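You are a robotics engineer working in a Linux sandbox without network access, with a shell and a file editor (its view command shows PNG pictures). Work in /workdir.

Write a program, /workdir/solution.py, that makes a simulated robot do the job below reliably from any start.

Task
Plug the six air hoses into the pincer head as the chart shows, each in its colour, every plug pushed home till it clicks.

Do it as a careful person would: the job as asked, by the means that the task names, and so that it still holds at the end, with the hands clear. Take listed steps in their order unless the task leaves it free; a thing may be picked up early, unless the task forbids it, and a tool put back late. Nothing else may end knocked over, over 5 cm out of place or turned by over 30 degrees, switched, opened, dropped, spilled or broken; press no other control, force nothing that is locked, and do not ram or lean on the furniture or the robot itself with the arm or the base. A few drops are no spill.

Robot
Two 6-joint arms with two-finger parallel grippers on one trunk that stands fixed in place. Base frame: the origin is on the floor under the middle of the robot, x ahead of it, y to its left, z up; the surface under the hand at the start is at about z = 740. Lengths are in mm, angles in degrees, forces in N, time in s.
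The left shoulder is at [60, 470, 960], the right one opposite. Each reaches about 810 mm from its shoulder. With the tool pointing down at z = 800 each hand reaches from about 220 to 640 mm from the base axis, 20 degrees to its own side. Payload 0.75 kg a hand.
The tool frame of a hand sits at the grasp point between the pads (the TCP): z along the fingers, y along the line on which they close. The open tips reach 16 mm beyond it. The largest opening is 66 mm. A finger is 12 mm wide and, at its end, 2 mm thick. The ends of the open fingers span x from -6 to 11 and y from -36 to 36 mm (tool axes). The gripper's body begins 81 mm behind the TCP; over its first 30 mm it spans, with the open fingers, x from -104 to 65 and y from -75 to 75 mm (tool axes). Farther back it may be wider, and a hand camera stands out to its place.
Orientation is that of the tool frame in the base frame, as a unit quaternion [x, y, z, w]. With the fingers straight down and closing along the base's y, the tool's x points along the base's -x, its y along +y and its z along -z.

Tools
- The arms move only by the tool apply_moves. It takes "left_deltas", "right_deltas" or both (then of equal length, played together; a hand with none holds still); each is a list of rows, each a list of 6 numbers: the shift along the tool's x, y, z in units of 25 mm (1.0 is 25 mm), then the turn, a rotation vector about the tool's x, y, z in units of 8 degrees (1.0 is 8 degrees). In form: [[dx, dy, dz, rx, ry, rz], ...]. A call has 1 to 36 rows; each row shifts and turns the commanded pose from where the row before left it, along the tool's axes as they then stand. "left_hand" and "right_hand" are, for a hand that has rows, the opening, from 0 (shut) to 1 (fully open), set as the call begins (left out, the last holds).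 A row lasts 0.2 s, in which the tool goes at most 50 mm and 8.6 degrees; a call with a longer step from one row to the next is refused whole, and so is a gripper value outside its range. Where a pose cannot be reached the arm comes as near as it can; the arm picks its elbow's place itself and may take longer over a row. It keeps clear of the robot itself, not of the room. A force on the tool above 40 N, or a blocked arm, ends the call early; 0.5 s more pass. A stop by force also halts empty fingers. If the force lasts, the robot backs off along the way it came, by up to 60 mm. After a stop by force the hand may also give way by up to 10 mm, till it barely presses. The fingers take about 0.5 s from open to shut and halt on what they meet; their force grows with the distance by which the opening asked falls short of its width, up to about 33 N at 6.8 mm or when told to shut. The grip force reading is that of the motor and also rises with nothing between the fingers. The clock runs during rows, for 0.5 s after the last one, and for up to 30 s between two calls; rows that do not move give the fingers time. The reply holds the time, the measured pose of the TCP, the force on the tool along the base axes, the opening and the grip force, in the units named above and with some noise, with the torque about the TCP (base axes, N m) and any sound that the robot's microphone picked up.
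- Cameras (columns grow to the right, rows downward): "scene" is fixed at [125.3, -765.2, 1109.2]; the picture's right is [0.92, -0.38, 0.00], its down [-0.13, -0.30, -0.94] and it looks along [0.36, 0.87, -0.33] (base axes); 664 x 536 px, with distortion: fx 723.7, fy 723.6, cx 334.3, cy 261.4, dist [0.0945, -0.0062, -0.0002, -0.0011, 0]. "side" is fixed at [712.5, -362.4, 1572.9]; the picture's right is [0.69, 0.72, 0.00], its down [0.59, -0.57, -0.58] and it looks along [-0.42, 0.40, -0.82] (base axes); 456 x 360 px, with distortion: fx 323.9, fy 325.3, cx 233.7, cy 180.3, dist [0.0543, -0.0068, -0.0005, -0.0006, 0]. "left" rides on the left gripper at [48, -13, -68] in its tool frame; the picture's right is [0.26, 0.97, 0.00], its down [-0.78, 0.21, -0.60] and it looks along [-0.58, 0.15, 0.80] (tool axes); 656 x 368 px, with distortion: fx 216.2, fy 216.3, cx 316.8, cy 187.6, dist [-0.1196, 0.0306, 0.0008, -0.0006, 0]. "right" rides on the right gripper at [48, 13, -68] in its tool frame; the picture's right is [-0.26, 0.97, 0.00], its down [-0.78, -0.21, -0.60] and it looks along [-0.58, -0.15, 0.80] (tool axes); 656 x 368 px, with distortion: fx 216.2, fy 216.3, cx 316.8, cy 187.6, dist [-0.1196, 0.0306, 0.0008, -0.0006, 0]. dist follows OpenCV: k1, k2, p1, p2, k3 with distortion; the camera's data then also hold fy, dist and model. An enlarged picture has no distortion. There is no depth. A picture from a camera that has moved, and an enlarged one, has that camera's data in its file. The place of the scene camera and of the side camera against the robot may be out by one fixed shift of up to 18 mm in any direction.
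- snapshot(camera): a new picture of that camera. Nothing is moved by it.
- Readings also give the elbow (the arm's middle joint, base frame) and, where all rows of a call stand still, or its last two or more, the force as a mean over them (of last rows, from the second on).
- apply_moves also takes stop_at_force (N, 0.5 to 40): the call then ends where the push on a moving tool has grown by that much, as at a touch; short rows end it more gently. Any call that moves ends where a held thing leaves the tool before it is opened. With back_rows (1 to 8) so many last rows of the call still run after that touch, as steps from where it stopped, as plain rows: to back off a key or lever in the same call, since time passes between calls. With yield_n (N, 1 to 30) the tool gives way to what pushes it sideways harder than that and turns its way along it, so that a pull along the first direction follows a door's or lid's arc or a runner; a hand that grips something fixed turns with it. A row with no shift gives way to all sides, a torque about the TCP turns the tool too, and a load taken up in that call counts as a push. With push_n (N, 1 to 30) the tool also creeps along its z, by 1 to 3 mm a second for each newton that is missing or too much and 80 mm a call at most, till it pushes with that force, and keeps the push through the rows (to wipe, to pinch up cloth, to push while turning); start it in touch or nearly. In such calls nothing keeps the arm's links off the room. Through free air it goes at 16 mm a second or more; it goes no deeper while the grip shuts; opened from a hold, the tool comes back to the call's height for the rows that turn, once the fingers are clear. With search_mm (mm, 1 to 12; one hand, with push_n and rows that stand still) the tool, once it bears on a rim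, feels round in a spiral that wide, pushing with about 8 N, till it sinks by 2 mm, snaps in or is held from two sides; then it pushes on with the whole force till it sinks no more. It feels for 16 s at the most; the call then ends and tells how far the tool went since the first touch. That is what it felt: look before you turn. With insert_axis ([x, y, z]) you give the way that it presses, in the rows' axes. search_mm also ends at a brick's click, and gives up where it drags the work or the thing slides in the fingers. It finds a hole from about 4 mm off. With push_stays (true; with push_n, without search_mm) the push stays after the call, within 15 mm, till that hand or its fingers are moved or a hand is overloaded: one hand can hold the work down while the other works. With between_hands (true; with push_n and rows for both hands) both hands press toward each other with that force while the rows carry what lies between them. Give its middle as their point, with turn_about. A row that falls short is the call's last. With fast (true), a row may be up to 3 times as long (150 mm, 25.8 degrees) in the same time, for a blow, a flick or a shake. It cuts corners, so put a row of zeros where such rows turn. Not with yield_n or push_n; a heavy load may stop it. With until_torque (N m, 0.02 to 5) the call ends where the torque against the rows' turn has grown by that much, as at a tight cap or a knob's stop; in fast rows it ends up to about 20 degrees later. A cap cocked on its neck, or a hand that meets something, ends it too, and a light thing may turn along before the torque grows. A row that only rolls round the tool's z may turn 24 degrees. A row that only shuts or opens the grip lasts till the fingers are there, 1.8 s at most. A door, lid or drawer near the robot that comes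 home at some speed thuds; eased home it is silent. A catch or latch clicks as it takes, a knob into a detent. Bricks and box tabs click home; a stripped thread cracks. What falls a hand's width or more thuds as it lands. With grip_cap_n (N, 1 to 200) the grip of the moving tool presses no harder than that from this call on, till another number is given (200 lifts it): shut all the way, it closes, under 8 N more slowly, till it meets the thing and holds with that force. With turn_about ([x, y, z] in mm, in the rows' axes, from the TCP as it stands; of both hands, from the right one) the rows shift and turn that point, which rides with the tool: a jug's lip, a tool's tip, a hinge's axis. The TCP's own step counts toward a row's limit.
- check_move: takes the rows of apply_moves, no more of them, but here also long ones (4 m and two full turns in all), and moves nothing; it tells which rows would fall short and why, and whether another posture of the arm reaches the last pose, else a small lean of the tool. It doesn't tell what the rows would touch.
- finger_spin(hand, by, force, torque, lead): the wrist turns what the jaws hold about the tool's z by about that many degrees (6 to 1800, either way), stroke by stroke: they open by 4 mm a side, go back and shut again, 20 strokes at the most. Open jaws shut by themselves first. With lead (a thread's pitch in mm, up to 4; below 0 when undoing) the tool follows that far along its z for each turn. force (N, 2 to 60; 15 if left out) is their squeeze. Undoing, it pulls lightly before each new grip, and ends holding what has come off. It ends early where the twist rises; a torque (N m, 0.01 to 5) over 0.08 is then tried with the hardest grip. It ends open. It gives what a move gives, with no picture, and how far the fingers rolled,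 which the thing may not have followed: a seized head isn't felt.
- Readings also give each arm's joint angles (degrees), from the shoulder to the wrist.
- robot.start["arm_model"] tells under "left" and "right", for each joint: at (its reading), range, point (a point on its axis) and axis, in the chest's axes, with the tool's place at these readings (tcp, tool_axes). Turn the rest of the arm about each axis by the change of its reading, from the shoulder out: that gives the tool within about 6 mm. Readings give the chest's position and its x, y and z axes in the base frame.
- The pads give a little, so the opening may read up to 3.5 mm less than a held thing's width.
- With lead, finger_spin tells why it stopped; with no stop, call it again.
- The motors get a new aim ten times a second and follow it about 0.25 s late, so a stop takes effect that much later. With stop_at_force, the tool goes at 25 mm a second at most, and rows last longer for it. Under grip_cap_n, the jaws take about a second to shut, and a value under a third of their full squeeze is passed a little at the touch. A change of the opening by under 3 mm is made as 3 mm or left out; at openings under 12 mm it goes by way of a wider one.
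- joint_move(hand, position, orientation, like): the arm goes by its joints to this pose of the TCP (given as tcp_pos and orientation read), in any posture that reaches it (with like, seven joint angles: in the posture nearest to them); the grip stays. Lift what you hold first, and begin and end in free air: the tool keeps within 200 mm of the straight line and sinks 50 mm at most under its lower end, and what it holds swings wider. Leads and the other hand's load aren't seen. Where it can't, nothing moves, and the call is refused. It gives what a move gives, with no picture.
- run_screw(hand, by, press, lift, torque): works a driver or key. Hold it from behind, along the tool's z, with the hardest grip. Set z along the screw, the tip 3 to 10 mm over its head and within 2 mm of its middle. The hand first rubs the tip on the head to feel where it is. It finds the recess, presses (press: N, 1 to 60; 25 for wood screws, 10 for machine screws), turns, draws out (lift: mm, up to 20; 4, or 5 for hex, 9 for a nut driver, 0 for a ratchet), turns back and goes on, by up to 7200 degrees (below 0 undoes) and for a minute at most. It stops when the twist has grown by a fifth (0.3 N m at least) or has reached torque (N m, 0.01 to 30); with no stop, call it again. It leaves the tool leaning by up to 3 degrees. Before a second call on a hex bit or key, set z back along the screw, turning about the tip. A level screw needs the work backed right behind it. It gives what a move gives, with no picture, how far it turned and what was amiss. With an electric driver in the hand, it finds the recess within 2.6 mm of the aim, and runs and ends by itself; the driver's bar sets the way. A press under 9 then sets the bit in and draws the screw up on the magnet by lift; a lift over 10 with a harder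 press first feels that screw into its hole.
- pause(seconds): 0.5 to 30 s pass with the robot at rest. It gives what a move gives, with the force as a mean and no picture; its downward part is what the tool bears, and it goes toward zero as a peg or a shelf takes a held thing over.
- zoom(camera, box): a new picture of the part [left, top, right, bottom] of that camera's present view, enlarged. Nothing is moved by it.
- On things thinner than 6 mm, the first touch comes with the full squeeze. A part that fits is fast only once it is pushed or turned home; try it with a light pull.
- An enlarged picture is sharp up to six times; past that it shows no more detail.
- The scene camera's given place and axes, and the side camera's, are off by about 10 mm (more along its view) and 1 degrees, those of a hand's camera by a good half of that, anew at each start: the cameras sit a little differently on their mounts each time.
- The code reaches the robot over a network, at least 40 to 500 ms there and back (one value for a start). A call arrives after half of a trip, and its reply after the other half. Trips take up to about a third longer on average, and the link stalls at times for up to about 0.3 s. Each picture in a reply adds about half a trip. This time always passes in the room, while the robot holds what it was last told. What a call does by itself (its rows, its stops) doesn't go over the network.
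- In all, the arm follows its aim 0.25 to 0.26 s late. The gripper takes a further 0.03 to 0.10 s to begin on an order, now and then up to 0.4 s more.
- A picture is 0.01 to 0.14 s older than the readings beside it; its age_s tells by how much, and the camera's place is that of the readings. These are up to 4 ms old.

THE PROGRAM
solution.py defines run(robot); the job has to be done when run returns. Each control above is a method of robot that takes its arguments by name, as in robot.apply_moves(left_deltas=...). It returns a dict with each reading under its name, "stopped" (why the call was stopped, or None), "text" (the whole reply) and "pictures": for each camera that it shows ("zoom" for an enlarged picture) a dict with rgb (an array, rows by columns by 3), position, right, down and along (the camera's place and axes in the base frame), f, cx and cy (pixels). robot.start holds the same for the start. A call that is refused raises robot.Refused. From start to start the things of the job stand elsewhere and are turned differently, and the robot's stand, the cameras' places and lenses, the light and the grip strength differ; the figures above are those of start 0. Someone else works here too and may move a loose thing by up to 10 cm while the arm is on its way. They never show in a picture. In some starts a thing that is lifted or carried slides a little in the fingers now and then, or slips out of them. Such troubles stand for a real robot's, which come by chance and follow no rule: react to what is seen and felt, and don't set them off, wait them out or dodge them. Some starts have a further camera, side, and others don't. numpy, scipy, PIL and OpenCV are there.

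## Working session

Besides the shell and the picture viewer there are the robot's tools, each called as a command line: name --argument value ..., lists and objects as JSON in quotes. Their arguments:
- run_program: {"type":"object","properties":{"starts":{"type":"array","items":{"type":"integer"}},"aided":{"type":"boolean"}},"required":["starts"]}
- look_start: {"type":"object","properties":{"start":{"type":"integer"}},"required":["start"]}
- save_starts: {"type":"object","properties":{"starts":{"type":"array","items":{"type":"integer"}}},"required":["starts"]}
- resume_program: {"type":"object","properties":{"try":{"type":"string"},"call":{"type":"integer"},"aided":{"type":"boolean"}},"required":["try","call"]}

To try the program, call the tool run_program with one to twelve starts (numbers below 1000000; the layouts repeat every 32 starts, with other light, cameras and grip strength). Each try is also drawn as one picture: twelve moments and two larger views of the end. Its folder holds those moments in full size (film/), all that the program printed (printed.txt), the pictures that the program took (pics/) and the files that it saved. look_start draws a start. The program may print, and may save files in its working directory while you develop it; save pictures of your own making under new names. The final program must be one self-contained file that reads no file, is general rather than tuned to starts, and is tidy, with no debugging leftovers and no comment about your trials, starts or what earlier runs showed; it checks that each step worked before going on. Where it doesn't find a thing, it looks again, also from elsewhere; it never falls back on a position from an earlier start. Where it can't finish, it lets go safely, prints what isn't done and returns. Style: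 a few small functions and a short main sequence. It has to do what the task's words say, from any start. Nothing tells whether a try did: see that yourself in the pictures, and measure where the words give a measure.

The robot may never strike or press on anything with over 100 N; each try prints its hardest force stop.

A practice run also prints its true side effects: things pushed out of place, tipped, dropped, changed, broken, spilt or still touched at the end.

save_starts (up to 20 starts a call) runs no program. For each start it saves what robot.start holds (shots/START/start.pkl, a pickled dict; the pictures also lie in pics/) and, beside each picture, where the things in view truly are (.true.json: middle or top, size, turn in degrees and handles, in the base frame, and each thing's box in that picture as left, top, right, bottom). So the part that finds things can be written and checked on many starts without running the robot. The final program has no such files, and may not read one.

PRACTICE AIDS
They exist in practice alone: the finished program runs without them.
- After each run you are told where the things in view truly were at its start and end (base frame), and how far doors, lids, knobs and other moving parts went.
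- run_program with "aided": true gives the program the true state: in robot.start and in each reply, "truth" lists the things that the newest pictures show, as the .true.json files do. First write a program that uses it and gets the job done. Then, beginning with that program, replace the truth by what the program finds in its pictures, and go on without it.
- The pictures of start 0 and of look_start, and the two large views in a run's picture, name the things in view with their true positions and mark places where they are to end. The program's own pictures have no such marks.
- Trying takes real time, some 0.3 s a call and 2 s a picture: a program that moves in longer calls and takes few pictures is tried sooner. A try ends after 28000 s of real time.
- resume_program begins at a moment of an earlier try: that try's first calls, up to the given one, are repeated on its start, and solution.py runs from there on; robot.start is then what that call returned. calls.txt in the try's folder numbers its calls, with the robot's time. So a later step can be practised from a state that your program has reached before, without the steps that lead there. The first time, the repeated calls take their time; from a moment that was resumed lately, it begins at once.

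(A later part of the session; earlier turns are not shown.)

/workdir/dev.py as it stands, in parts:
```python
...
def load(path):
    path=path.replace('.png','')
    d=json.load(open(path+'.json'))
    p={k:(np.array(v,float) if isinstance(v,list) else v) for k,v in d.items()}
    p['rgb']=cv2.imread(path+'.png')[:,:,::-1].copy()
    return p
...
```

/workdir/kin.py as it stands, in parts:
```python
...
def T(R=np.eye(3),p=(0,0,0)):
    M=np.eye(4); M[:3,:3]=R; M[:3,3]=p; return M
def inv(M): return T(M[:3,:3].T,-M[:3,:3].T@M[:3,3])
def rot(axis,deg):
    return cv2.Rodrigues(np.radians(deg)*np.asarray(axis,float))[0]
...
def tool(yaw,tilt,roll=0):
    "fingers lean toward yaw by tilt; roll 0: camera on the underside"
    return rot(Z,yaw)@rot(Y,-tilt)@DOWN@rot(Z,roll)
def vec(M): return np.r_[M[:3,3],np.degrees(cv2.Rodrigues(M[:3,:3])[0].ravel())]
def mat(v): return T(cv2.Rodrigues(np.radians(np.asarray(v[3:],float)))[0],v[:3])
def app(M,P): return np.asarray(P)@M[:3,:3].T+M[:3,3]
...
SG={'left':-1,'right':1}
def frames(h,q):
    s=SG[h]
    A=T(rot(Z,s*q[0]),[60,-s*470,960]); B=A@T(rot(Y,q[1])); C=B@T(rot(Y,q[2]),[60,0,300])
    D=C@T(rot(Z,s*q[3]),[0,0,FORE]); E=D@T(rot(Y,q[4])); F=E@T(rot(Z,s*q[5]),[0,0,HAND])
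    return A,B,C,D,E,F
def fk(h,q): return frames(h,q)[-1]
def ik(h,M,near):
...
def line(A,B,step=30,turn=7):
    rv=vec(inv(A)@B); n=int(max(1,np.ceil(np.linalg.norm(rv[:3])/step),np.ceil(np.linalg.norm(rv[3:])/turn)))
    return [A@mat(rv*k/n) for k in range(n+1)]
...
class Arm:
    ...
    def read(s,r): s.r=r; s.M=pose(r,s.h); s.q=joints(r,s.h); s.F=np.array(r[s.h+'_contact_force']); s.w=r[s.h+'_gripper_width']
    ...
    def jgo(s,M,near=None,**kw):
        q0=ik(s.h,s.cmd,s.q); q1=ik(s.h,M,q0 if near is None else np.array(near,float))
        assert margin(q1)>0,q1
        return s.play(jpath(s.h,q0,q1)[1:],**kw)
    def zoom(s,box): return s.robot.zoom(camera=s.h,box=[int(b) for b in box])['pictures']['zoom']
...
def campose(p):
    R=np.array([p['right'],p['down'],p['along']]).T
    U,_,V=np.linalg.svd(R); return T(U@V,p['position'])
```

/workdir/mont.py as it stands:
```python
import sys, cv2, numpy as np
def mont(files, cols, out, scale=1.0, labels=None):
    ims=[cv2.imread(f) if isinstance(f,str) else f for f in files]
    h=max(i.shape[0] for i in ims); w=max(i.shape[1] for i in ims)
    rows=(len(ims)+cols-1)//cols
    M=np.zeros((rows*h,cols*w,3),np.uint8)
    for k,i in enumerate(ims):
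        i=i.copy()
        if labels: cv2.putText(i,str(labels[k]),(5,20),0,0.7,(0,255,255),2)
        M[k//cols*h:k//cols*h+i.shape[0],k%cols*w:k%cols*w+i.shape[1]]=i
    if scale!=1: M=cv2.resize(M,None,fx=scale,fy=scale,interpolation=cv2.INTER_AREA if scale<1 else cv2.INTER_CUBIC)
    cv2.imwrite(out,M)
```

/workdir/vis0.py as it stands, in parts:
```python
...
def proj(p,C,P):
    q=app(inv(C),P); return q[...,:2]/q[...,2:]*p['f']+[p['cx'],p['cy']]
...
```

```bash
cd /workdir; ls runs/*; cat runs/006_start0/printed.txt | cut -c1-250
```

```text
runs/003_start0:
calls.txt
film
film.png
pics
printed.txt
solution.py

runs/004_start0:
calls.txt
film
film.png
pics
printed.txt
solution.py

runs/005_start0:
calls.txt
film
film.png
pics
printed.txt
solution.py

runs/006_start0:
cal.pkl
calls.txt
film
film.png
pics
printed.txt
solution.py

runs/006_start3:
cal.pkl
calls.txt
film
film.png
pics
printed.txt
solution.py

runs/006_start9:
cal.pkl
calls.txt
film
film.png
pics
printed.txt
solution.py
left t 2.0 p [ 331.1  396.7 1000. ] err [ 1.1 -3.3 -0. ] [-0.3  0.3  0.2] F [ 4.8 -1.6  0.1] q [ 14.9 -13.3 116.    0.4  77.6  -5. ] w 66.0 0.0 
right t 5.7 p [ 331.4 -398.3  999.5] err [ 1.4  1.7 -0.5] [ 0.6  0.3 -0.1] F [4.5 2.  1.8] q [ 14.3 -13.4 116.1   0.7  77.4  -5.8] w 66.0 0.0 
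left t 9.8 p [400.7  61.4 930.4] err [0.7 1.4 0.4] [ 0.3 -0.  -0.3] F [-8.4  8.2 -2. ] q [49.3 43.  48.8  2.2 92.8 29. ] w 66.0 0.1 
[[  1.    -0.04  -0.02 344.06]
 [  0.04   1.    -0.08  66.26]
 [  0.02   0.08   1.   781.37]
 [  0.     0.     0.     1.  ]] 11 0.10604089314630856
left t 13.7 p [397.5  65.  857.7] err [ 3.85  2.39 -1.75] [0.4 0.3 0.7] F [-1.2  1.5 -0.3] q [ 50.7  42.6  63.5  -1.4  76.3 -37.5] w 66.0 0.1 
    (np.int64(7), np.float64(0.06900780101203871)) [344.33  62.51 780.97   3.44  -1.27   2.03]
left t 19.7 p [393.6  65.5 866.2] err [ -3.2   -0.55 -11.33] [ 1.1  0.6 -0.8] F [ 4.5 -5.8 -2.4] q [49.7 41.8 63.3  2.1 77.7 70.2] w 66.0 0.1 
    (np.int64(8), np.float64(0.08437709359334565)) [341.78  60.87 781.26   4.58  -0.55   1.93]
left t 23.5 p [354.3  62.  888.9] err [ 2.01  2.01 -8.35] [1.1 0.3 0.5] F [ 1.5 -2.  -2.5] q [ 59.8  30.9  79.6 -15.5  66.1  61.5] w 66.0 0.0 
    (np.int64(11), np.float64(0.0691847099735613)) [345.35  62.03 782.21   3.29  -1.78   2.34]
left t 30.9 p [380.5  64.9 861.6] err [-1.88 -0.09  0.22] [ 0.5 -0.2  0.1] F [-5.2  5.9 -1.1] q [  54.5   37.2   73.    -8.1   68.4 -101. ] w 66.0 0.1 
    (np.int64(9), np.float64(0.09392879756508095)) [347.33  60.69 782.22   2.69  -0.96   2.02]
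left t 42.0 p [401.3  83.4 913.7] err [-1.57 -0.84 -7.78] [ 0.9  0.5 -1. ] F [ 3.8 -3.8 -1.8] q [ 45.2  29.5  76.4   9.4  66.5 142.9] w 66.0 0.0 
    (np.int64(10), np.float64(0.21171520185515735)) [339.75  62.06 780.07   4.05   1.48   1.44]
left t 48.8 p [340.1 113.1 897.4] err [ 3.97  2.7  -3.87] [0.6 0.5 0.4] F [ 4.2 -4.7 -1.8] q [ 53.8  11.8 110.9  -7.9  33.4  33.4] w 66.0 0.1 
    (np.int64(9), np.float64(0.06791842112222393)) [340.56  62.58 775.82   2.82  -0.13   1.54]
left t 54.1 p [391.6 137.1 870.2] err [-2.25 -0.33  0.21] [ 0.   0.2 -0.3] F [-3.2  2.   0.9] q [  33.6   20.9  106.7   44.6   41.8 -107.3] w 66.0 0.0 
    (np.int64(7), np.float64(0.07683771699082931)) [330.41  57.82 777.66   1.74   2.33  -0.31]
left t 61.5 p [346.3  47.2 909.9] err [ 2.4   3.84 -0.76] [ 0.7 -0.  -0.2] F [-4.   8.  -0.6] q [ 62.4  33.5  71.2 -17.5  75.3  79.6] w 66.0 0.0 
    (np.int64(11), np.float64(0.1884900544162168)) [346.86  62.37 784.22   3.28  -2.12   2.63]
left t 65.3 p [332.8  70.5 912.8] err [-0.68 -0.99 -6.85] [1.  0.3 0. ] F [ 3.6 -7.9 -0.8] q [ 61.3  23.6  87.2 -15.7  62.3  48.4] w 66.0 0.0 
    (np.int64(10), np.float64(0.15339044662190954)) [346.59  64.43 782.05   3.05  -1.65   2.34]
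left t 68.7 p [339.5  51.1 907.6] err [ 2.01  4.7  -0.17] [0.4 0.1 0. ] F [-4.2  7.6  0. ] q [ 63.7  31.7  75.2 -19.8  72.9  70.2] w 66.0 0.1 
    (np.int64(11), np.float64(0.10795333578866315)) [347.22  62.54 784.46   3.01  -2.32   2.59]
left t 75.8 p [349.8  59.1 877.9] err [4.91 0.97 4.44] [-0.5 -0.5  0.8] F [-0.1 -0.1  2.3] q [ 66.7  32.3  84.1 -35.1  64.2 -63.2] w 66.0 0.1 
    (np.int64(10), np.float64(0.1097894958975155)) [351.25  58.3  786.98   1.12  -2.55   1.85]
left t 86.7 p [398.3  57.1 905.7] err [-2.11  0.19  0.04] [ 0.5 -0.3 -0.8] F [-6.6  7.4 -0.8] q [ 50.9  40.4  58.1  -0.7  82.2 148.4] w 66.0 0.0 
    (np.int64(9), np.float64(0.06301544691256576)) [344.14  60.9  782.36   4.    -0.34   2.31]
left t 98.4 p [396.   82.8 926.1] err [ 2.8   1.76 -8.34] [0.9 0.5 0.5] F [ 6.3 -7.8 -0.4] q [  50.8   29.3   74.    -4.9   70.5 -133.4] w 66.0 0.1 
    (np.int64(10), np.float64(0.0632866618291943)) [346.52  62.1  780.78   2.81  -0.15   2.17]
left t 102.0 p [414.8  78.  907.5] err [-0.72  1.34  0.68] [ 0.1 -0.1 -0.8] F [-7.4  7.6 -1.1] q [  46.5   41.    56.8    3.7   85.2 -123.2] w 66.0 0.1 
    (np.int64(11), np.float64(0.15390754398331954)) [346.35  62.6  780.51   3.49  -0.14   2.22]
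left t 108.0 p [361.3 118.7 861.3] err [ 3.55  2.84 -5.27] [ 1.   0.2 -0. ] F [ 5.  -3.5 -1.8] q [ 48.2  15.4 116.7   9.5  17.  -25.9] w 66.0 0.0 
    (np.int64(7), np.float64(0.03800670627855534)) [334.64  58.29 775.15   1.94   1.13   0.52]
left t 112.0 p [356.5  85.9 910.7] err [ 1.46  4.31 -0.44] [ 0.4 -0.3 -0.3] F [-3.4  6.4 -0.7] q [55.3 23.4 87.2 -8.2 61.1 17.5] w 66.0 0.0 
    (np.int64(12), np.float64(0.09141765520692084)) [344.79  64.99 779.73   3.22  -1.22   2.12]
left t 118.3 p [387.5  84.4 909. ] err [-3.11  1.19 -0.96] [ 0.5 -0.2 -0.8] F [-5.   5.4 -1.1] q [ 47.2  26.1  83.1   7.   60.3 125. ] w 66.0 0.0 
    (np.int64(9), np.float64(0.05857047112123966)) [339.48  61.7  779.89   3.84   0.98   1.47]
left t 122.7 p [391.4  70.4 867.4] err [ 2.44  4.48 -0.07] [0.5 0.1 0.6] F [-5.5  6.7 -0.5] q [51.9 37.7 70.7 -4.1 70.6 82.7] w 66.0 0.1 
    (np.int64(9), np.float64(0.09538739764074483)) [342.76  59.93 781.19   4.14  -0.65   2.09]
left t 129.1 p [398.4  58.1 896.5] err [ 3.75  3.42 -0.72] [ 0.5 -0.   0.8] F [-7.6 10.9 -1.4] q [ 52.7  50.6  41.9  -5.6  98.1 -41.2] w 66.0 0.0 
    (np.int64(11), np.float64(0.09894894364697288)) [347.86  63.27 782.94   3.62  -2.04   2.58]
left t 132.3 p [388.8  78.2 912.5] err [  0.86  -0.06 -10.24] [ 1.   0.3 -0.1] F [ 6.  -8.7  0. ] q [ 51.   36.3  64.2  -2.7  82.2 -43.8] w 66.0 0.1 
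    (np.int64(11), np.float64(0.07805796453047976)) [347.09  65.53 781.02   3.43  -1.3    2.3 ]
left t 139.3 p [331.1 109.8 881.3] err [ 4.62  2.3  -3.63] [ 0.6 -0.3  0.3] F [ 3.3 -5.  -1.5] q [ 63.5  12.4 122.8 -72.8  25.3 -87.6] w 66.0 0.0 
    (np.int64(12), np.float64(0.14007861134387897)) [350.15  53.1  786.71   0.38  -0.89   0.97]
left t 147.7 p [395.4  66.6 871.5] err [-1.66  0.22 -1.32] [ 0.5 -0.1 -0.8] F [-6.2  7.  -0.5] q [49.7 41.8 62.3  1.4 79.   9.8] w 66.0 0.1 
    (np.int64(11), np.float64(0.08070089826357853)) [342.89  62.94 781.04   4.18  -1.11   2.03]
left t 154.5 p [403.5  56.1 884. ] err [ 3.74  3.9  -1.36] [ 0.2  0.1 -0.2] F [-6.1  8.9 -1.1] q [ 51.4  47.   50.3  -2.8  88.4 146.9] w 66.0 0.1 
    (np.int64(8), np.float64(0.06970173725754765)) [345.42  59.08 782.86   4.13  -0.56   2.44]
left t 161.9 p [379.5  80.5 916.9] err [-0.58 -1.48 -9.58] [ 0.9  0.3 -0.3] F [ 6.3 -8.5 -0.8] q [ 50.8  32.8  69.3  -0.3  78.5 -10.9] w 66.0 0.1 
    (np.int64(9), np.float64(0.09455888450081033)) [344.96  66.66 780.17   3.76  -1.3    2.2 ]
left t 170.1 p [370.1 106.6 868.4] err [-0.33 -1.54 -6.04] [ 0.7  0.1 -0.6] F [ 3.9 -4.  -2.8] q [ 47.7  17.4 110.8  11.3  23.7 154.4] w 66.0 0.1 
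    (np.int64(9), np.float64(0.06479852417192934)) [335.57  55.9  778.56   2.35   2.14   0.17]
left t 181.6 p [400.1  78.9 893.1] err [ 2.23  4.49 -0.92] [0.4 0.  0.7] F [-5.5  7.7 -1.6] q [  49.4   36.8   67.1   -1.    76.2 -101.9] w 66.0 0.0 
    (np.int64(9), np.float64(0.0947483393639808)) [347.01  62.75 780.91   3.14  -0.54   2.12]
left t 184.2 p [377.9 111.7 906.2] err [ 0.03 -2.71 -7.82] [ 0.8  0.4 -0.1] F [ 5.4 -6.  -0.8] q [  48.8   28.3   79.1   -1.    73.2 -103.2] w 66.0 0.1 
left t 188.7 p [333.1 397.8 998.3] err [ 3.1 -2.2 -1.7] [-0.4 -0.2 -1. ] F [ 4.  -2.5  0.1] q [ 14.6 -13.2 116.2   0.3  76.8  -6.4] w 66.0 0.0 
right t 193.6 p [396.5  28.6 874.1] err [ 0.21 -2.52  1.45] [-0.1 -0.2  0.3] F [-5.4 -6.5  1.1] q [ 51.1  43.4  62.1  17.8  57.4 137.2] w 66.0 0.1 
    (np.int64(8), np.float64(0.05141080047686504)) [343.27  42.66 791.65  -2.15  -0.83   2.5 ]
right t 196.8 p [413.5  14.6 906.9] err [-0.35 -1.97 -5.2 ] [-0.8  0.4 -0.1] F [-5.1 -4.2 -1.5] q [ 46.2  43.7  56.5  26.   66.6 123.4] w 66.0 0.1 
    (np.int64(11), np.float64(0.12789908106670406)) [342.65  40.92 790.49  -1.97  -0.73   2.54]
right t 200.3 p [385.5  49.5 891.3] err [ 0.68 -1.44  2.11] [ 0.  -0.2  0. ] F [ -7.2 -10.3  -1.3] q [ 57.6  49.6  45.    1.2  71.9 151.1] w 66.0 0.1 
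    (np.int64(10), np.float64(0.071860608210237)) [345.87  44.52 794.17  -2.29  -1.12   1.7 ]
right t 204.1 p [358.4   0.1 885.7] err [-1.76  1.   -6.37] [-0.8  0.2  0.7] F [ 3.7  5.5 -3.5] q [ 56.1  25.   99.   14.6  16.8 153.1] w 66.0 0.0 
    (np.int64(10), np.float64(0.053207734955270626)) [337.07  41.6  790.18  -2.17  -0.85   2.69]
right t 210.7 p [372.   56.  891.5] err [ 2.35 -2.38  1.45] [-0.1  0.  -0.6] F [ -6.3 -11.8  -1.9] q [61.1 54.2 35.7 -5.5 80.6 53.1] w 66.0 0.1 
    (np.int64(10), np.float64(0.10795374334572867)) [332.04  43.6  794.    -2.32  -0.48   1.45]
right t 216.7 p [384.1  -4.4 874.5] err [-1.59  0.52 -7.61] [-0.7  0.5  0.2] F [ 5.5  7.2 -1.5] q [ 49.1  32.8  83.6  27.   41.1 -68. ] w 66.0 0.1 
    (np.int64(7), np.float64(0.10191181699782807)) [328.15  29.17 782.94  -2.46  -0.16   3.23]
right t 223.0 p [313.6  62.1 904.7] err [ 1.75 -2.67  1.16] [-0.5 -0.1  0.1] F [ -2.8 -11.   -0.4] q [ 72.9  45.4  53.6 -26.8  73.   63.9] w 66.0 0.0 
    (np.int64(9), np.float64(0.0681964582036454)) [331.21  45.27 793.64  -2.22  -0.96   0.97]
right t 226.8 p [355.1  44.2 890.6] err [ -0.04  -0.64 -11.24] [-0.9  0.2 -0.1] F [ 6.2  9.5 -2. ] q [62.7 44.4 55.  -8.1 68.  24.7] w 66.0 0.2 
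    (np.int64(10), np.float64(0.13060334379754535)) [330.35  38.45 792.02  -2.56  -0.44   1.63]
right t 234.0 p [372.2  10.6 909.5] err [-1.64  1.4  -8.06] [-0.8  0.4  0.8] F [ 5.3  7.4 -1.5] q [ 54.4  28.6  83.6  12.   38.4 150.8] w 66.0 0.1 
    (np.int64(10), np.float64(0.09026329789286733)) [341.59  40.46 791.16  -2.29  -0.93   2.44]
right t 247.0 p [364.   57.7 878.5] err [ 3.51 -2.46  1.91] [-0.2 -0.1 -0.2] F [ -4.2 -11.4   0.1] q [  65.8   49.1   50.1  -19.1   68.6 -135.7] w 66.0 0.1 
    (np.int64(10), np.float64(0.2850561838805953)) [346.92  39.7  798.38  -2.82  -1.2    1.1 ]
right t 253.7 p [380.   15.4 904.3] err [-1.64  0.99 -9.97] [-1.   0.5  0.8] F [ 6.6  9.1 -0.7] q [ 53.9  40.4  59.7   8.6  66.8 -29.2] w 66.0 0.3 
    (np.int64(8), np.float64(0.1047114766885939)) [332.07  29.4  788.85  -2.8   -0.26   2.29]
right t 262.3 p [394.7  -4.6 899.8] err [-1.15  2.02 -7.52] [-0.7  0.3  0.6] F [ 6.5  6.  -2.2] q [ 47.3  30.6  84.   32.5  40.5 143.3] w 66.0 0.1 
    (np.int64(10), np.float64(0.05610746703606097)) [340.1   38.61 788.78  -1.8   -0.61   3.02]
right t 269.5 p [340.   13.3 895. ] err [ 2.48 -2.1  -8.01] [-0.8  0.5 -0.7] F [ 3.7  6.7 -0.8] q [61.8 28.8 84.8 -8.1 40.9 38. ] w 66.0 0.1 
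    (np.int64(10), np.float64(0.06375949593914453)) [327.92  39.26 788.23  -2.59  -0.54   2.16]
right t 274.1 p [389.4  47.6 858.5] err [-1.63  0.78  1.5 ] [-0.2 -0.   0.3] F [-4.3 -6.2  0.5] q [ 54.8  48.2  54.9   9.7  60.4 -35. ] w 66.0 0.2 
    (np.int64(7), np.float64(0.058866773017440324)) [332.67  30.55 789.06  -2.78  -0.35   2.41]
right t 280.3 p [364.9  49.6 908.8] err [  2.81  -2.49 -13.49] [-1.4  0.3 -0.4] F [ 2.7  7.1 -1.7] q [  64.5   46.3   49.   -15.8   72.3 -128.4] w 66.0 0.1 
    (np.int64(10), np.float64(0.1823982533836792)) [347.66  35.99 797.08  -2.67  -1.18   1.01]
right t 287.9 p [369.6  58.3 902.7] err [-1.04  1.54  1.42] [-0.3 -0.1  0.6] F [-2.5 -4.9  1. ] q [60.9 63.4 15.1 -3.9 94.8 24.2] w 66.0 0.1 
    (np.int64(10), np.float64(0.0887438587658629)) [330.67  38.03 794.03  -2.47  -0.27   1.14]
right t 291.6 p [350.4  38.8 878.2] err [  1.18  -4.89 -15.43] [-2.1  0.7  0.1] F [-0.1 -0.2 -2.9] q [ 64.   41.8  62.9 -12.5  61.1  28.9] w 66.0 0.0 
    (np.int64(10), np.float64(0.10465152554848971)) [329.82  39.77 791.36  -2.56  -0.51   1.68]
right t 299.6 p [380.6  22.1 856.5] err [-1.32  1.58 -8.8 ] [-0.8  0.4  0.6] F [ 5.7  7.2 -3.1] q [ 53.3  36.2  81.3  18.9  35.2 165.7] w 66.0 0.0 
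    (np.int64(7), np.float64(0.056694590652697316)) [341.68  39.99 790.15  -2.18  -0.78   2.72]
right t 308.2 p [394.  -25.  888.4] err [-0.94  1.29 -8.02] [-0.5  0.7  0.1] F [ 5.1  6.7 -2. ] q [ 43.8  32.9  81.7  35.7  50.4 -51.8] w 66.0 0.2 
    (np.int64(7), np.float64(0.10468745243448353)) [324.43  29.73 784.    -2.03   0.06   3.54]
right t 312.4 p [379.2  49.2 901.9] err [ 1.12 -0.33  1.72] [ 0.  -0.3  0.4] F [ -7.2 -12.4  -1.6] q [58.6 57.5 26.9 -0.5 88.1 -0.6] w 66.0 0.0 
    (np.int64(9), np.float64(0.11759945542847748)) [332.35  34.99 793.37  -2.63  -0.23   1.45]
right t 319.1 p [347.1  60.1 847. ] err [  2.34  -1.76 -11.71] [-0.7  0.2 -0.6] F [ 4.1 10.9 -2. ] q [ 71.   49.4  59.2 -34.1  61.6 -90.8] w 66.0 0.1 
    (np.int64(6), np.float64(0.04974762766666636)) [342.46  38.92 799.52  -2.68  -1.68   0.78]
right t 325.5 p [358.7  25.  903.9] err [ -1.12   0.92 -11.57] [-1.3  0.2  0.7] F [ 4.2  6.2 -2.1] q [59.3 38.4 63.4 -1.3 63.3 -0.9] w 66.0 0.1 
    (np.int64(9), np.float64(0.12425512014760128)) [330.89  33.66 790.2   -2.7   -0.35   1.94]
right t 330.3 p [318.4  66.3 903.1] err [ 1.51 -1.8   0.8 ] [-0.4 -0.1  0.4] F [-0.3 -3.4  0.4] q [ 72.3  46.   52.5 -25.7  72.1  82.3] w 66.0 0.0 
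    (np.int64(11), np.float64(0.08178720296945405)) [332.57  47.58 794.36  -2.09  -0.99   1.04]
right t 339.1 p [368.   46.3 871.6] err [ -1.86   0.32 -11.14] [-1.1  0.3 -0.2] F [ 3.3  7.3 -2.3] q [  62.    44.    60.3  -10.    58.8 -133.2] w 66.0 0.1 
    (np.int64(8), np.float64(0.0918805577249797)) [347.02  36.91 794.83  -2.82  -1.28   1.52]
right t 343.2 p [345.3  64.6 871.3] err [ 1.4  -1.44  1.05] [-0.1  0.1  0.1] F [-3.9 -8.8  0.6] q [ 71.2  51.2  50.2 -31.3  70.7 -85.4] w 66.0 0.0 
    (np.int64(8), np.float64(0.18279240420353465)) [342.25  36.76 799.93  -2.93  -1.65   0.59]
right t 349.2 p [341.1  -3.9 892.5] err [-1.81  0.68 -6.2 ] [-1.   0.   0.6] F [ 4.   7.  -1.1] q [59.8 25.  92.9 -4.4 32.6 -8.6] w 66.0 0.2 
    (np.int64(8), np.float64(0.06971113487996844)) [328.07  33.   783.81  -2.83  -0.48   2.29]
right t 351.8 p [322.6 -42.5 914.8] err [-0.31  2.08 -3.9 ] [-0.7  0.1  0.1] F [ 3.2  6.5 -1. ] q [ 59.3  15.9 102.8  -4.   31.6  -8.8] w 66.0 0.1 
right t 355.5 p [ 331.8 -398.5  998.3] err [ 1.8  1.5 -1.7] [ 1.  -0.2  0.3] F [5.2 1.6 0.7] q [ 14.1 -13.6 116.6   0.9  76.6  -6.5] w 66.0 0.0 
```

```bash
cd /workdir; cat > t.py <<'E'
from kin import *
def grav(h,q):
    F=frames(h,q); s=SG[h]
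    ms=[(1,app(F[1],[20,0,200]),.8),(2,app(F[2],[0,0,120]),.35),(3,app(F[3],[0,0,-50]),.45),(4,app(F[4],[0,0,35]),.15),(5,app(F[5],[-10,0,-110]),.75)]
    ax=[s*Z,Y,Y,s*Z,Y,s*Z]; t=np.zeros(6)
    for j in range(6):
        a=F[j][:3,:3]@ax[j]
        t[j]=sum(np.cross(p-F[j][:3,3],[0,0,-9.81*m])@a for k,p,m in ms if k>=j)/1000
    return t
for st in (0,3,9):
  D=pickle.load(open(f'runs/006_start{st}/cal.pkl','rb'))
  for d in D:
      d['q']=ik(d['h'],d['M'],d['q'])*.0+d['q']; d['g']=grav(d['h'],d['q']); d['dq']=ik(d['h'],d['cmd'],d['q'])-d['q']
  G={h:mat(np.mean([vec(inv(fk(h,d['q']))@d['cam']) for d in D if d['h']==h],0)) for h in SG}
  for use in ['o','og','ogb','ogbs']:
    def res(x,full=False):
        H=T(rot(Z,x[3]),x[:3]); o=[]
        for d in D:
            y=x[5+24*(d['h']=='right'):][:24]
            q=d['q']+y[:6]+('g' in use)*y[12:18]*d['g']+('b' in use)*y[18:24]*np.tanh(d['dq']/.1)
            C=d['C'].copy(); C[:3,3]*=1+('s' in use)*x[4]/100
            e=vec(inv(fk(d['h'],q)@G[d['h']]@mat(y[6:12]))@H@C); o.append(e*[1,1,1,3,3,3])
        if full: return np.array(o)
        return np.r_[np.ravel(o),.1*x[4:]]
    x0=np.zeros(53); x0[:3]=[400,0,782]
    s=least_squares(res,x0,loss='soft_l1',f_scale=.5); e=res(s.x,True)
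    print(st,use,'mad',np.median(abs(e),0)*1.48/[1,1,1,3,3,3],s.x[:5])
    if use in('og','ogbs'): print(s.x[5:].reshape(2,24))
E
python3 t.py
```

```text
Traceback (most recent call last):
  File "/workdir/t.py", line 13, in <module>
    d['q']=ik(d['h'],d['M'],d['q'])*.0+d['q']; d['g']=grav(d['h'],d['q']); d['dq']=ik(d['h'],d['cmd'],d['q'])-d['q']
           ~~~~~~~~~~~~~~~~~~~~~~~~^~~
TypeError: unsupported operand type(s) for *: 'NoneType' and 'float'
```

```bash
cd /workdir; sed -i "s/d\['q'\]=ik(d\['h'\],d\['M'\],d\['q'\])\*.0+d\['q'\]; //" t.py; python3 t.py
```

```text
0 o mad [0.37 0.55 0.39 0.07 0.11 0.09] [347.59  49.87 782.79  -0.1   -0.  ]
0 og mad [0.34 0.57 0.39 0.06 0.09 0.06] [347.07  49.92 783.59  -0.1   -0.  ]
[[-1.06 -0.8   0.16  2.91 -1.87 -2.65  1.32  0.59  4.69  0.4  -1.18  0.78 -0.    0.03 -0.03  0.24  0.02  1.69 -0.   -0.   -0.   -0.    0.   -0.  ]
 [-1.02 -0.33 -0.08  1.88 -1.92 -0.4  -1.91 -1.33 14.58 -0.37 -0.79  0.69 -0.    0.02  0.05 -0.39 -0.05  0.15  0.    0.    0.    0.    0.    0.  ]]
0 ogb mad [0.33 0.49 0.38 0.07 0.08 0.06] [347.08  49.85 783.8   -0.09  -0.  ]
0 ogbs mad [0.32 0.5  0.41 0.07 0.08 0.06] [347.22  49.93 783.75  -0.09  -0.26]
[[-1.06 -0.72  0.06  2.94 -1.89 -2.64  1.29  0.53  4.97  0.4  -1.18  0.78  0.    0.02 -0.    0.2   0.1   1.19 -0.01 -0.02 -0.04 -0.03 -0.    0.01]
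 [-1.03 -0.36 -0.    1.89 -1.93 -0.36 -1.91 -1.57 15.09 -0.36 -0.75  0.65 -0.    0.02  0.04 -0.42  0.14  0.29  0.01 -0.01 -0.05 -0.02  0.    0.01]]
3 o mad [0.46 0.56 0.4  0.1  0.14 0.1 ] [335.5  -47.91 783.43  -0.17  -0.  ]
3 og mad [0.45 0.51 0.32 0.09 0.12 0.07] [334.89 -47.94 784.46  -0.18  -0.  ]
[[-0.09 -0.02 -0.1  -0.81  1.59  0.24 -1.35 -2.76  3.04 -0.4  -0.56  0.72  0.    0.    0.07 -0.39 -0.37  0.4  -0.   -0.   -0.   -0.    0.   -0.  ]
 [-1.36 -0.78 -0.58  3.9   1.45 -0.9   0.62  1.16 -8.99  0.03  1.1  -1.18 -0.    0.03  0.17 -0.1  -0.05  1.6   0.    0.    0.    0.    0.    0.  ]]
3 ogb mad [0.38 0.54 0.34 0.09 0.11 0.07] [334.96 -47.88 784.32  -0.16   0.  ]
3 ogbs mad [0.39 0.54 0.34 0.1  0.11 0.07] [334.9  -47.87 784.35  -0.16   0.11]
[[-0.09 -0.06  0.12 -0.81  1.55  0.15 -1.42 -2.76  2.94 -0.4  -0.5   0.64  0.    0.    0.03 -0.39 -0.37  0.46  0.01 -0.01 -0.04 -0.   -0.03 -0.01]
 [-1.36 -0.65 -1.03  3.91  1.58 -0.94  0.69  1.37 -9.44  0.04  1.11 -1.17 -0.    0.02  0.28 -0.16 -0.2   1.71 -0.02  0.01  0.   -0.01  0.19  0.  ]]
9 o mad [0.3  0.35 0.25 0.1  0.05 0.06] [438.16 -54.34 781.79  -0.65   0.  ]
9 og mad [0.3  0.38 0.21 0.08 0.05 0.05] [438.21 -54.28 781.71  -0.65  -0.  ]
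[[ 0.41  0.34 -0.54  0.21 -0.9  -0.76  3.81  6.76  7.95  0.16  1.32 -1.17  0.   -0.01  0.04 -0.01 -0.26 -0.74  0.    0.   -0.    0.    0.   -0.  ]
 [-0.32  0.3  -0.75 -1.13  1.15  2.56  6.87  5.07  1.96  0.24  1.19 -0.72  0.   -0.03  0.23 -0.36 -0.23  0.88  0.    0.    0.    0.    0.    0.  ]]
9 ogb mad [0.2  0.36 0.19 0.08 0.04 0.05] [438.46 -54.17 781.42  -0.64   0.  ]
9 ogbs mad [0.2  0.35 0.25 0.08 0.04 0.04] [438.4  -54.16 781.44  -0.64   0.24]
[[ 0.38  0.33 -0.4   0.23 -0.92 -0.79  3.83  6.88  7.57  0.16  1.31 -1.17 -0.   -0.01  0.01 -0.03 -0.18 -0.62  0.   -0.01 -0.01  0.02  0.    0.01]
 [-0.33  0.28 -0.2  -1.13  1.16  2.6   6.85  5.26  1.43  0.24  1.22 -0.75  0.   -0.02  0.09 -0.44 -0.28  0.44 -0.01 -0.09 -0.08 -0.02  0.01  0.01]]
```

```bash
cd /workdir; python3 -c "
from mont import mont
mont([f'shots/{i}/pics/000_{h}.png' for i in (0,3,9,12,15) for h in ('left','right')],2,'v/a.png',1,[i for i in (0,3,9,12,15) for h in 'lr'])"
```

```text
(no output)
```

View /workdir/v/a.png

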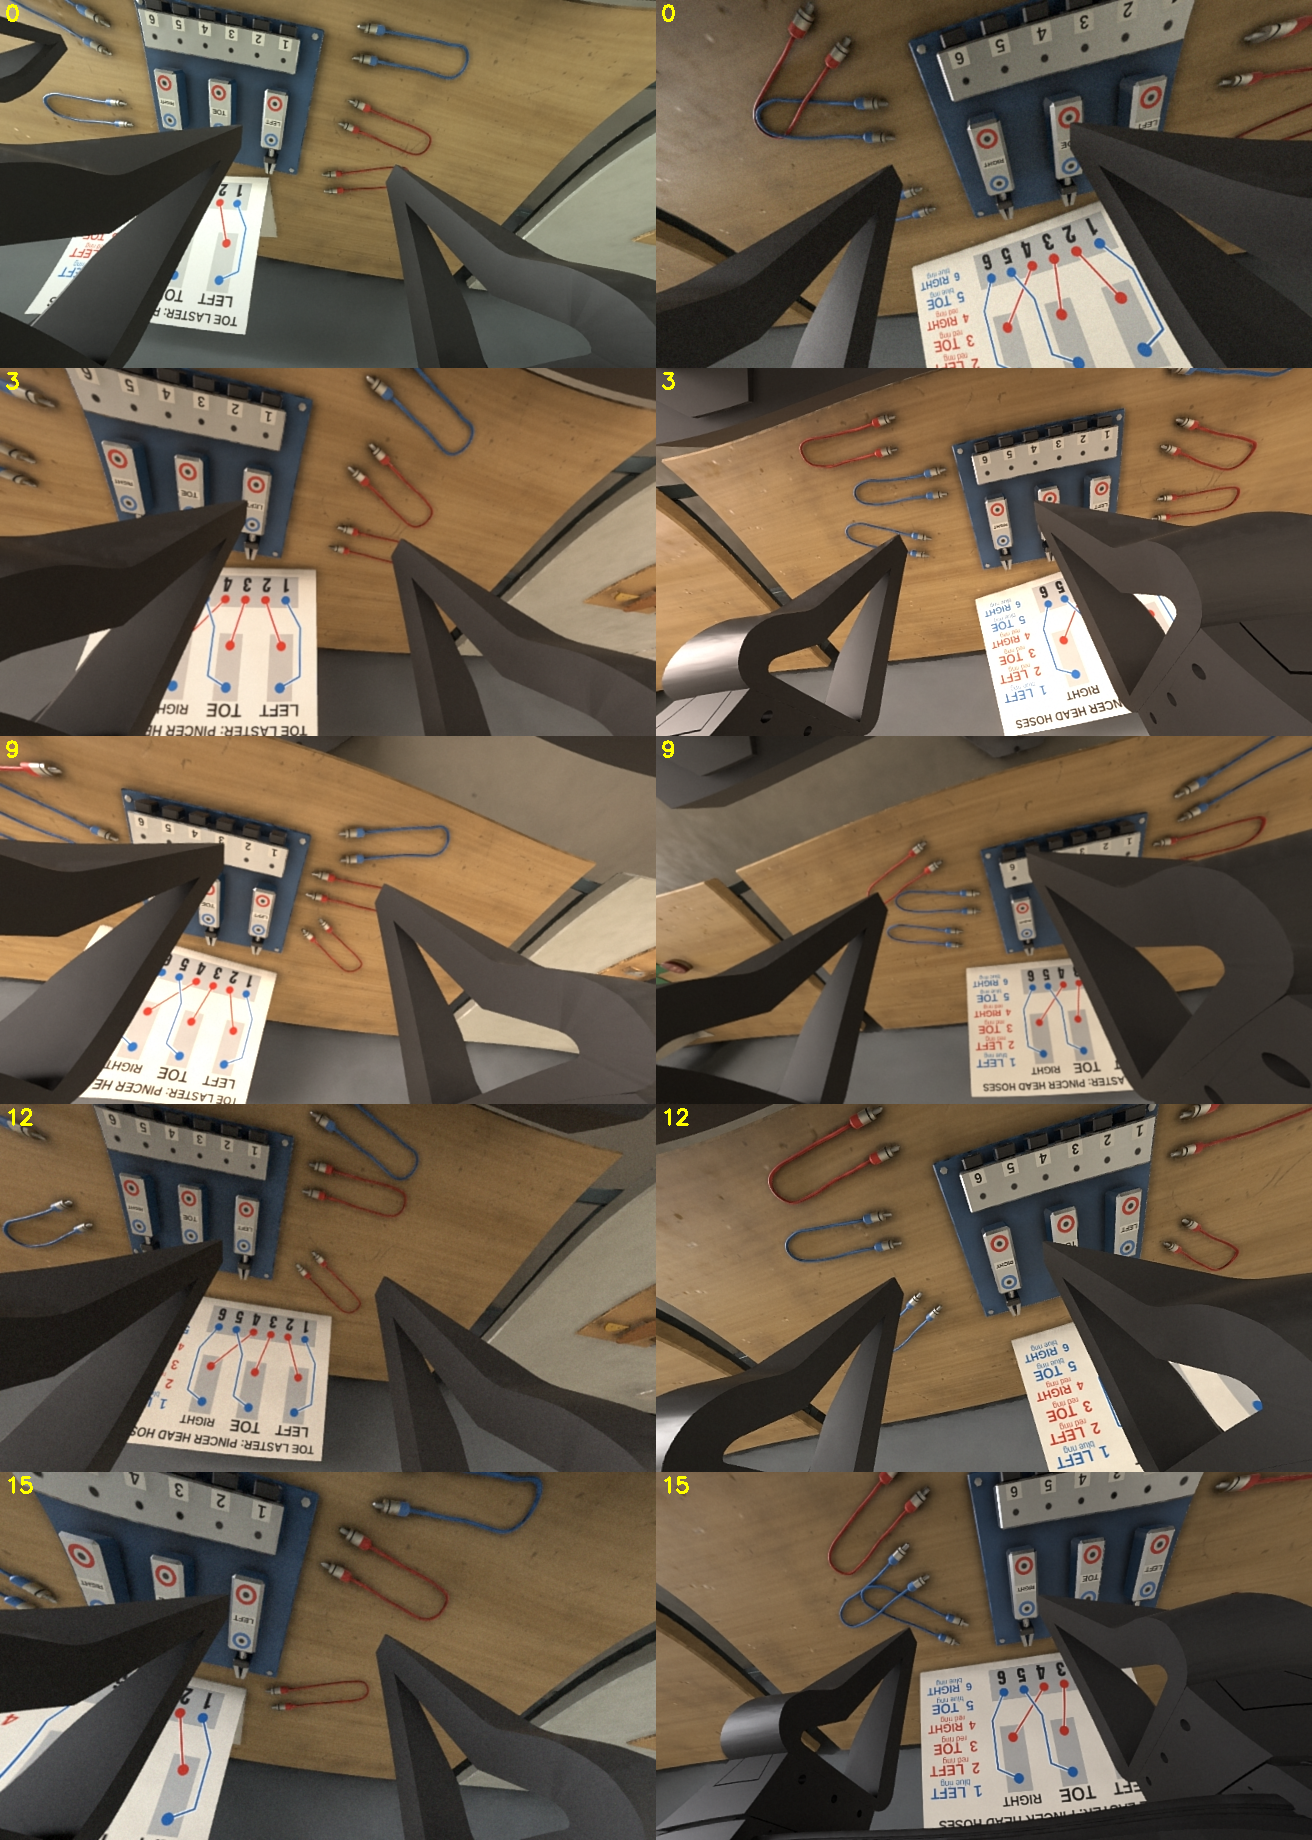

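```bash
cd /workdir; cat > t2.py <<'E'
from kin import *
exec(open('t.py').read().split('for st in')[0])
im=np.full((900,1800,3),255,np.uint8)
for k,st in enumerate((0,3,9)):
  D=pickle.load(open(f'runs/006_start{st}/cal.pkl','rb'))
  for a,b in zip(D,D[1:]):
      if a['h']!=b['h']: continue
      dq=ik(b['h'],b['cmd'],b['q'])-b['q']; g=grav(b['h'],b['q']); mv=b['q']-a['q']
      for j in range(6):
          xx=mv[j]*4 if j in(0,5) else g[j]*[0,22,35,100,100][j]+[0,-130,-100,0,0][j]
          c=(255,0,0) if mv[j]>0 else (0,0,255)
          cv2.circle(im,(int(300*j+150+np.clip(xx,-140,140)),int(300*k+150-dq[j]*80)),3,c,-1 if b['h']=='left' else 1)
  for y in(-80,0,80): cv2.line(im,(0,300*k+150+y),(1800,300*k+150+y),(180,180,180) if y else (0,0,0))
for j in range(6): cv2.line(im,(300*j,0),(300*j,900),(0,0,0))
cv2.imwrite('v/a.png',im)
E
python3 t2.py
```

```text
(no output)
```

View /workdir/v/a.png

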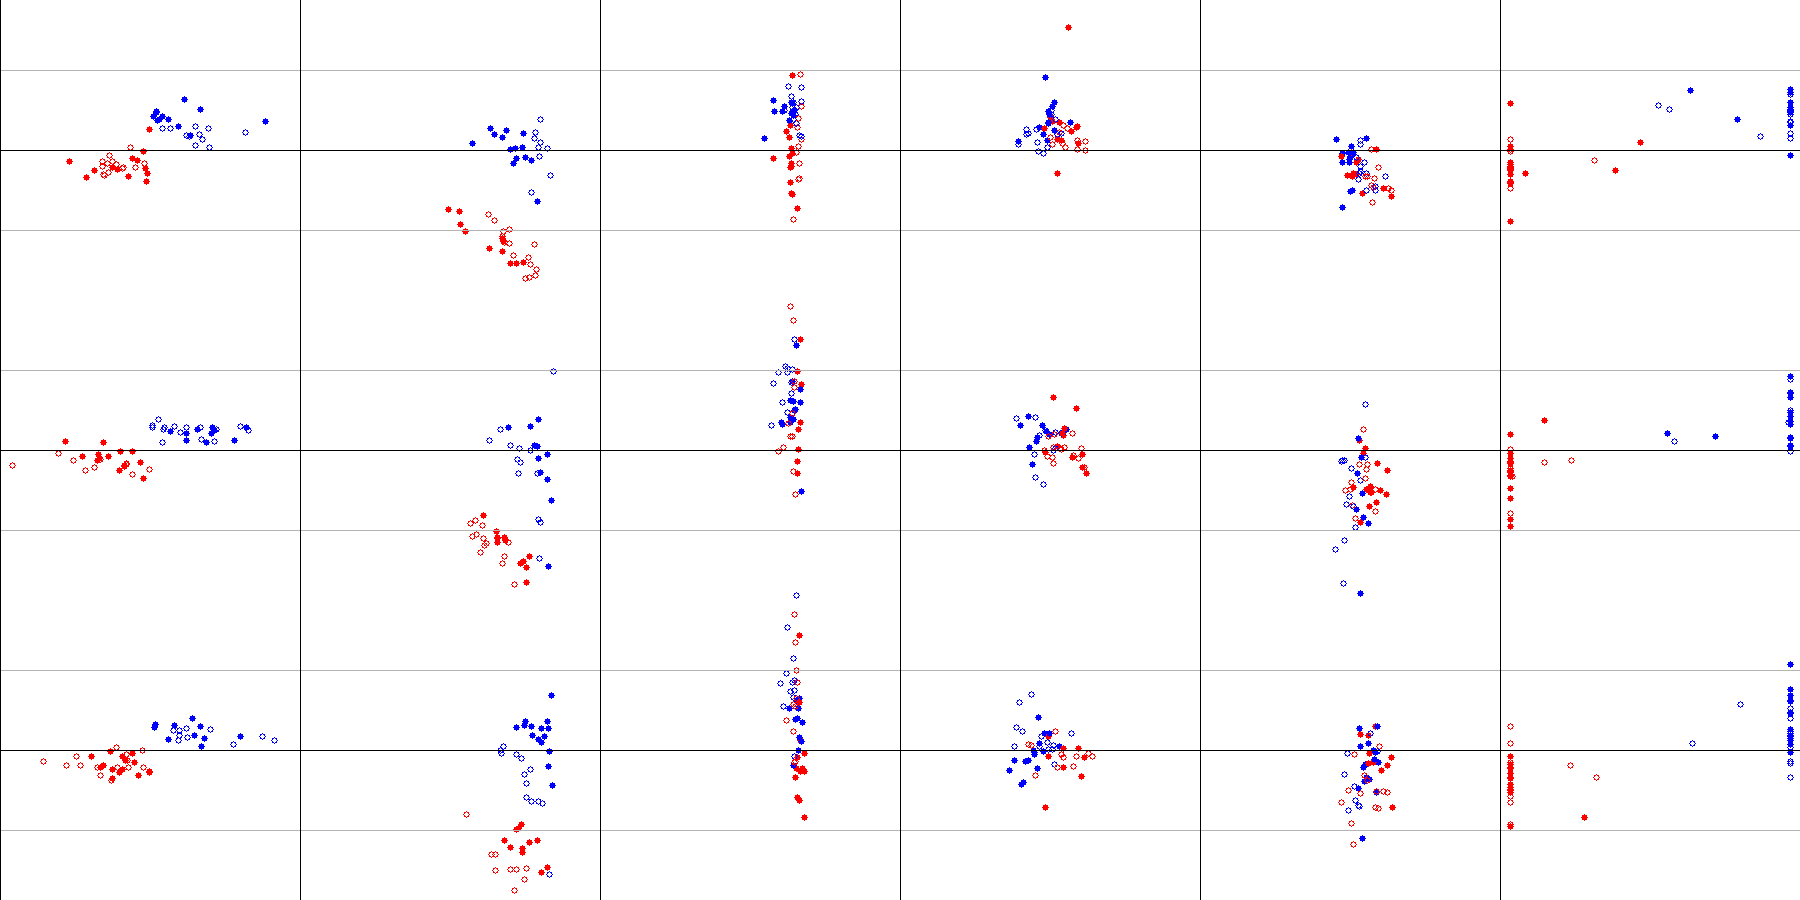

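```bash
cd /workdir; cat kin.py vis0.py > solution.py; cat >> solution.py <<'E'
def run(robot):
    A={h:Arm(robot,h) for h in SG}
    A['left'].jgo(T(tool(0,0),[330,400,1100]))
    a=A['right']; sc=robot.start['pictures']['scene']; C=campose(sc)
    P=np.array([330,-150,900.]); d=P+[0,0,60]-C[:3,3]; d/=np.linalg.norm(d)
    x=np.cross(d,-Z); x/=np.linalg.norm(x); R=np.array([x,d,np.cross(x,d)]).T
    out=[]
    for roll,g in((0,0.),(90,.2),(90,1.)):
        a.jgo(T(R@rot(Z,roll),P),still=4,grip=g)
        u=proj(sc,C,P+[0,0,70])
        out.append((robot.zoom(camera='scene',box=[int(u[0]-190),max(0,int(u[1]-150)),int(u[0]+190),int(u[1]+150)])['pictures']['zoom'],a.q))
        u=proj(sc,C,P+[0,0,10])
        out.append((robot.zoom(camera='scene',box=[int(u[0]-60),int(u[1]-50),int(u[0]+60),int(u[1]+50)])['pictures']['zoom'],a.q))
    pickle.dump(out,open('o.pkl','wb'))
E
```

```text
(no output)
```

run_program --starts '[0]' --aided true

```text
start 0: the program ran to its end; ended at 12 s after 10 calls; force stops 0; side effects: none; picture: runs/007_start0/film.png
truly, at the start (base frame, mm): blue air hose middle [282.0, 370.0, 743.0]; blue hose plug middle [268.0, 269.0, 747.0], turned 5.0 degrees; blue hose plug middle [312.0, 273.0, 747.0], turned 6.0 degrees; red air hose middle [422.0, 379.0, 743.0]; red hose plug middle [384.0, 285.0, 747.0], turned -9.0 degrees; red hose plug middle [427.0, 278.0, 747.0], turned 170.0 degrees; red air hose middle [524.0, 373.0, 743.0]; red hose plug middle [534.0, 273.0, 747.0], turned 19.0 degrees; red hose plug middle [576.0, 287.0, 747.0], turned -162.0 degrees; red air hose middle [289.0, -278.0, 744.0]; red hose plug middle [231.0, -197.0, 747.0], turned 24.0 degrees; red hose plug middle [269.0, -177.0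, 747.0], turned -123.0 degrees; blue air hose middle [322.0, -270.0, 744.0]; blue hose plug middle [333.0, -170.0, 747.0], turned -19.0 degrees; blue hose plug middle [376.0, -183.0, 747.0], turned -20.0 degrees; blue air hose middle [503.0, -278.0, 743.0]
truly, at the end (base frame, mm): blue air hose middle [282.0, 370.0, 743.0]; blue hose plug middle [268.0, 269.0, 747.0], turned 5.0 degrees; blue hose plug middle [312.0, 273.0, 747.0], turned 6.0 degrees; red air hose middle [422.0, 379.0, 743.0]; red hose plug middle [384.0, 285.0, 747.0], turned -9.0 degrees; red hose plug middle [427.0, 278.0, 747.0], turned 170.0 degrees; red air hose middle [524.0, 373.0, 743.0]; red hose plug middle [534.0, 273.0, 747.0], turned 19.0 degrees; red hose plug middle [576.0, 287.0, 747.0], turned -162.0 degrees; red air hose middle [289.0, -278.0, 744.0]; red hose plug middle [231.0, -197.0, 747.0], turned 24.0 degrees; red hose plug middle [269.0, -177.0, 747.0], turned -123.0 degrees; blue air hose middle [322.0, -270.0, 744.0]; blue hose plug middle [333.0, -170.0, 747.0], turned -19.0 degrees; blue hose plug middle [376.0, -183.0, 747.0], turned -20.0 degrees; blue air hose middle [503.0, -278.0, 743.0]
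left t 2.0 p [ 331.6  397.4 1099.6] err [ 1.6 -2.6 -0.4] [-0.5 -0.   0. ] F [ 4.7 -1.5  1.3] q [ 14.7 -14.5  97.9   0.4  96.4  14.7] w 66.0 0.0 
right t 4.5 p [ 327.7 -147.7  896.1] err [-2.3  2.3 -3.9] [-0.1  0.4  0.5] F [ 5.1  6.7 -1.3] q [52.2 25.8 86.4 -4.1 80.4 71.2] w 0.0 25.4 
right t 9.1 p [ 329.  -148.9  896.4] err [-1.   1.1 -3.6] [-0.1  0.3  0.7] F [ 3.7  4.5 -0.8] q [ 52.1  25.7  86.5  -4.3  80.3 160.8] w 13.0 0.1 
right t 11.7 p [ 328.7 -149.4  896.8] err [-1.3  0.6 -3.2] [-0.3  0.5  0.7] F [ 3.   2.5 -1.9] q [ 52.1  25.7  86.5  -4.3  80.5 160.9] w 66.0 0.0
```

```bash
cd /workdir; cat > t2.py <<'E'
from kin import *
exec(open('vis0.py').read())
from mont import mont
o=pickle.load(open('runs/007_start0/o.pkl','rb')); ims=[]
off=np.array([-1.02,-0.33,-0.08,1.88,-1.92,-0.4])
for k,(p,q) in enumerate(o):
    M=fk('right',q+off); C=campose(p)
    s=2.4 if k%2==0 else 8; W=660;Hh=600
    u,v=np.meshgrid((np.arange(W)-W/2)/s,(np.arange(Hh)-Hh+ (35 if k%2==0 else 28)*s)/s)
    P=np.stack([u,0*u,v],-1) if k<2 else np.stack([0*u,u,v],-1)
    uv=proj(p,C,app(M,P)).astype(np.float32)
    im=cv2.remap(p['rgb'][:,:,::-1],uv[...,0],uv[...,1],cv2.INTER_LINEAR); im=(255*(im/255.)**.6).astype(np.uint8)
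    st=20 if k%2==0 else 10
    for g in range(-200,201,st):
        x=int(g*s+W/2); y=int(g*s+Hh-(35 if k%2==0 else 28)*s)
        cv2.line(im,(x,0),(x,Hh),(0,160,0),1); cv2.line(im,(0,y),(W,y),(0,160,0),1); cv2.putText(im,str(g),(x,12),0,.4,(0,255,255)); cv2.putText(im,str(g),(0,y),0,.4,(0,255,255))
    ims.append(im)
mont(ims[0::2]+ims[1::2],3,'v/a.png')
E
python3 t2.py
```

```text
(no output)
```

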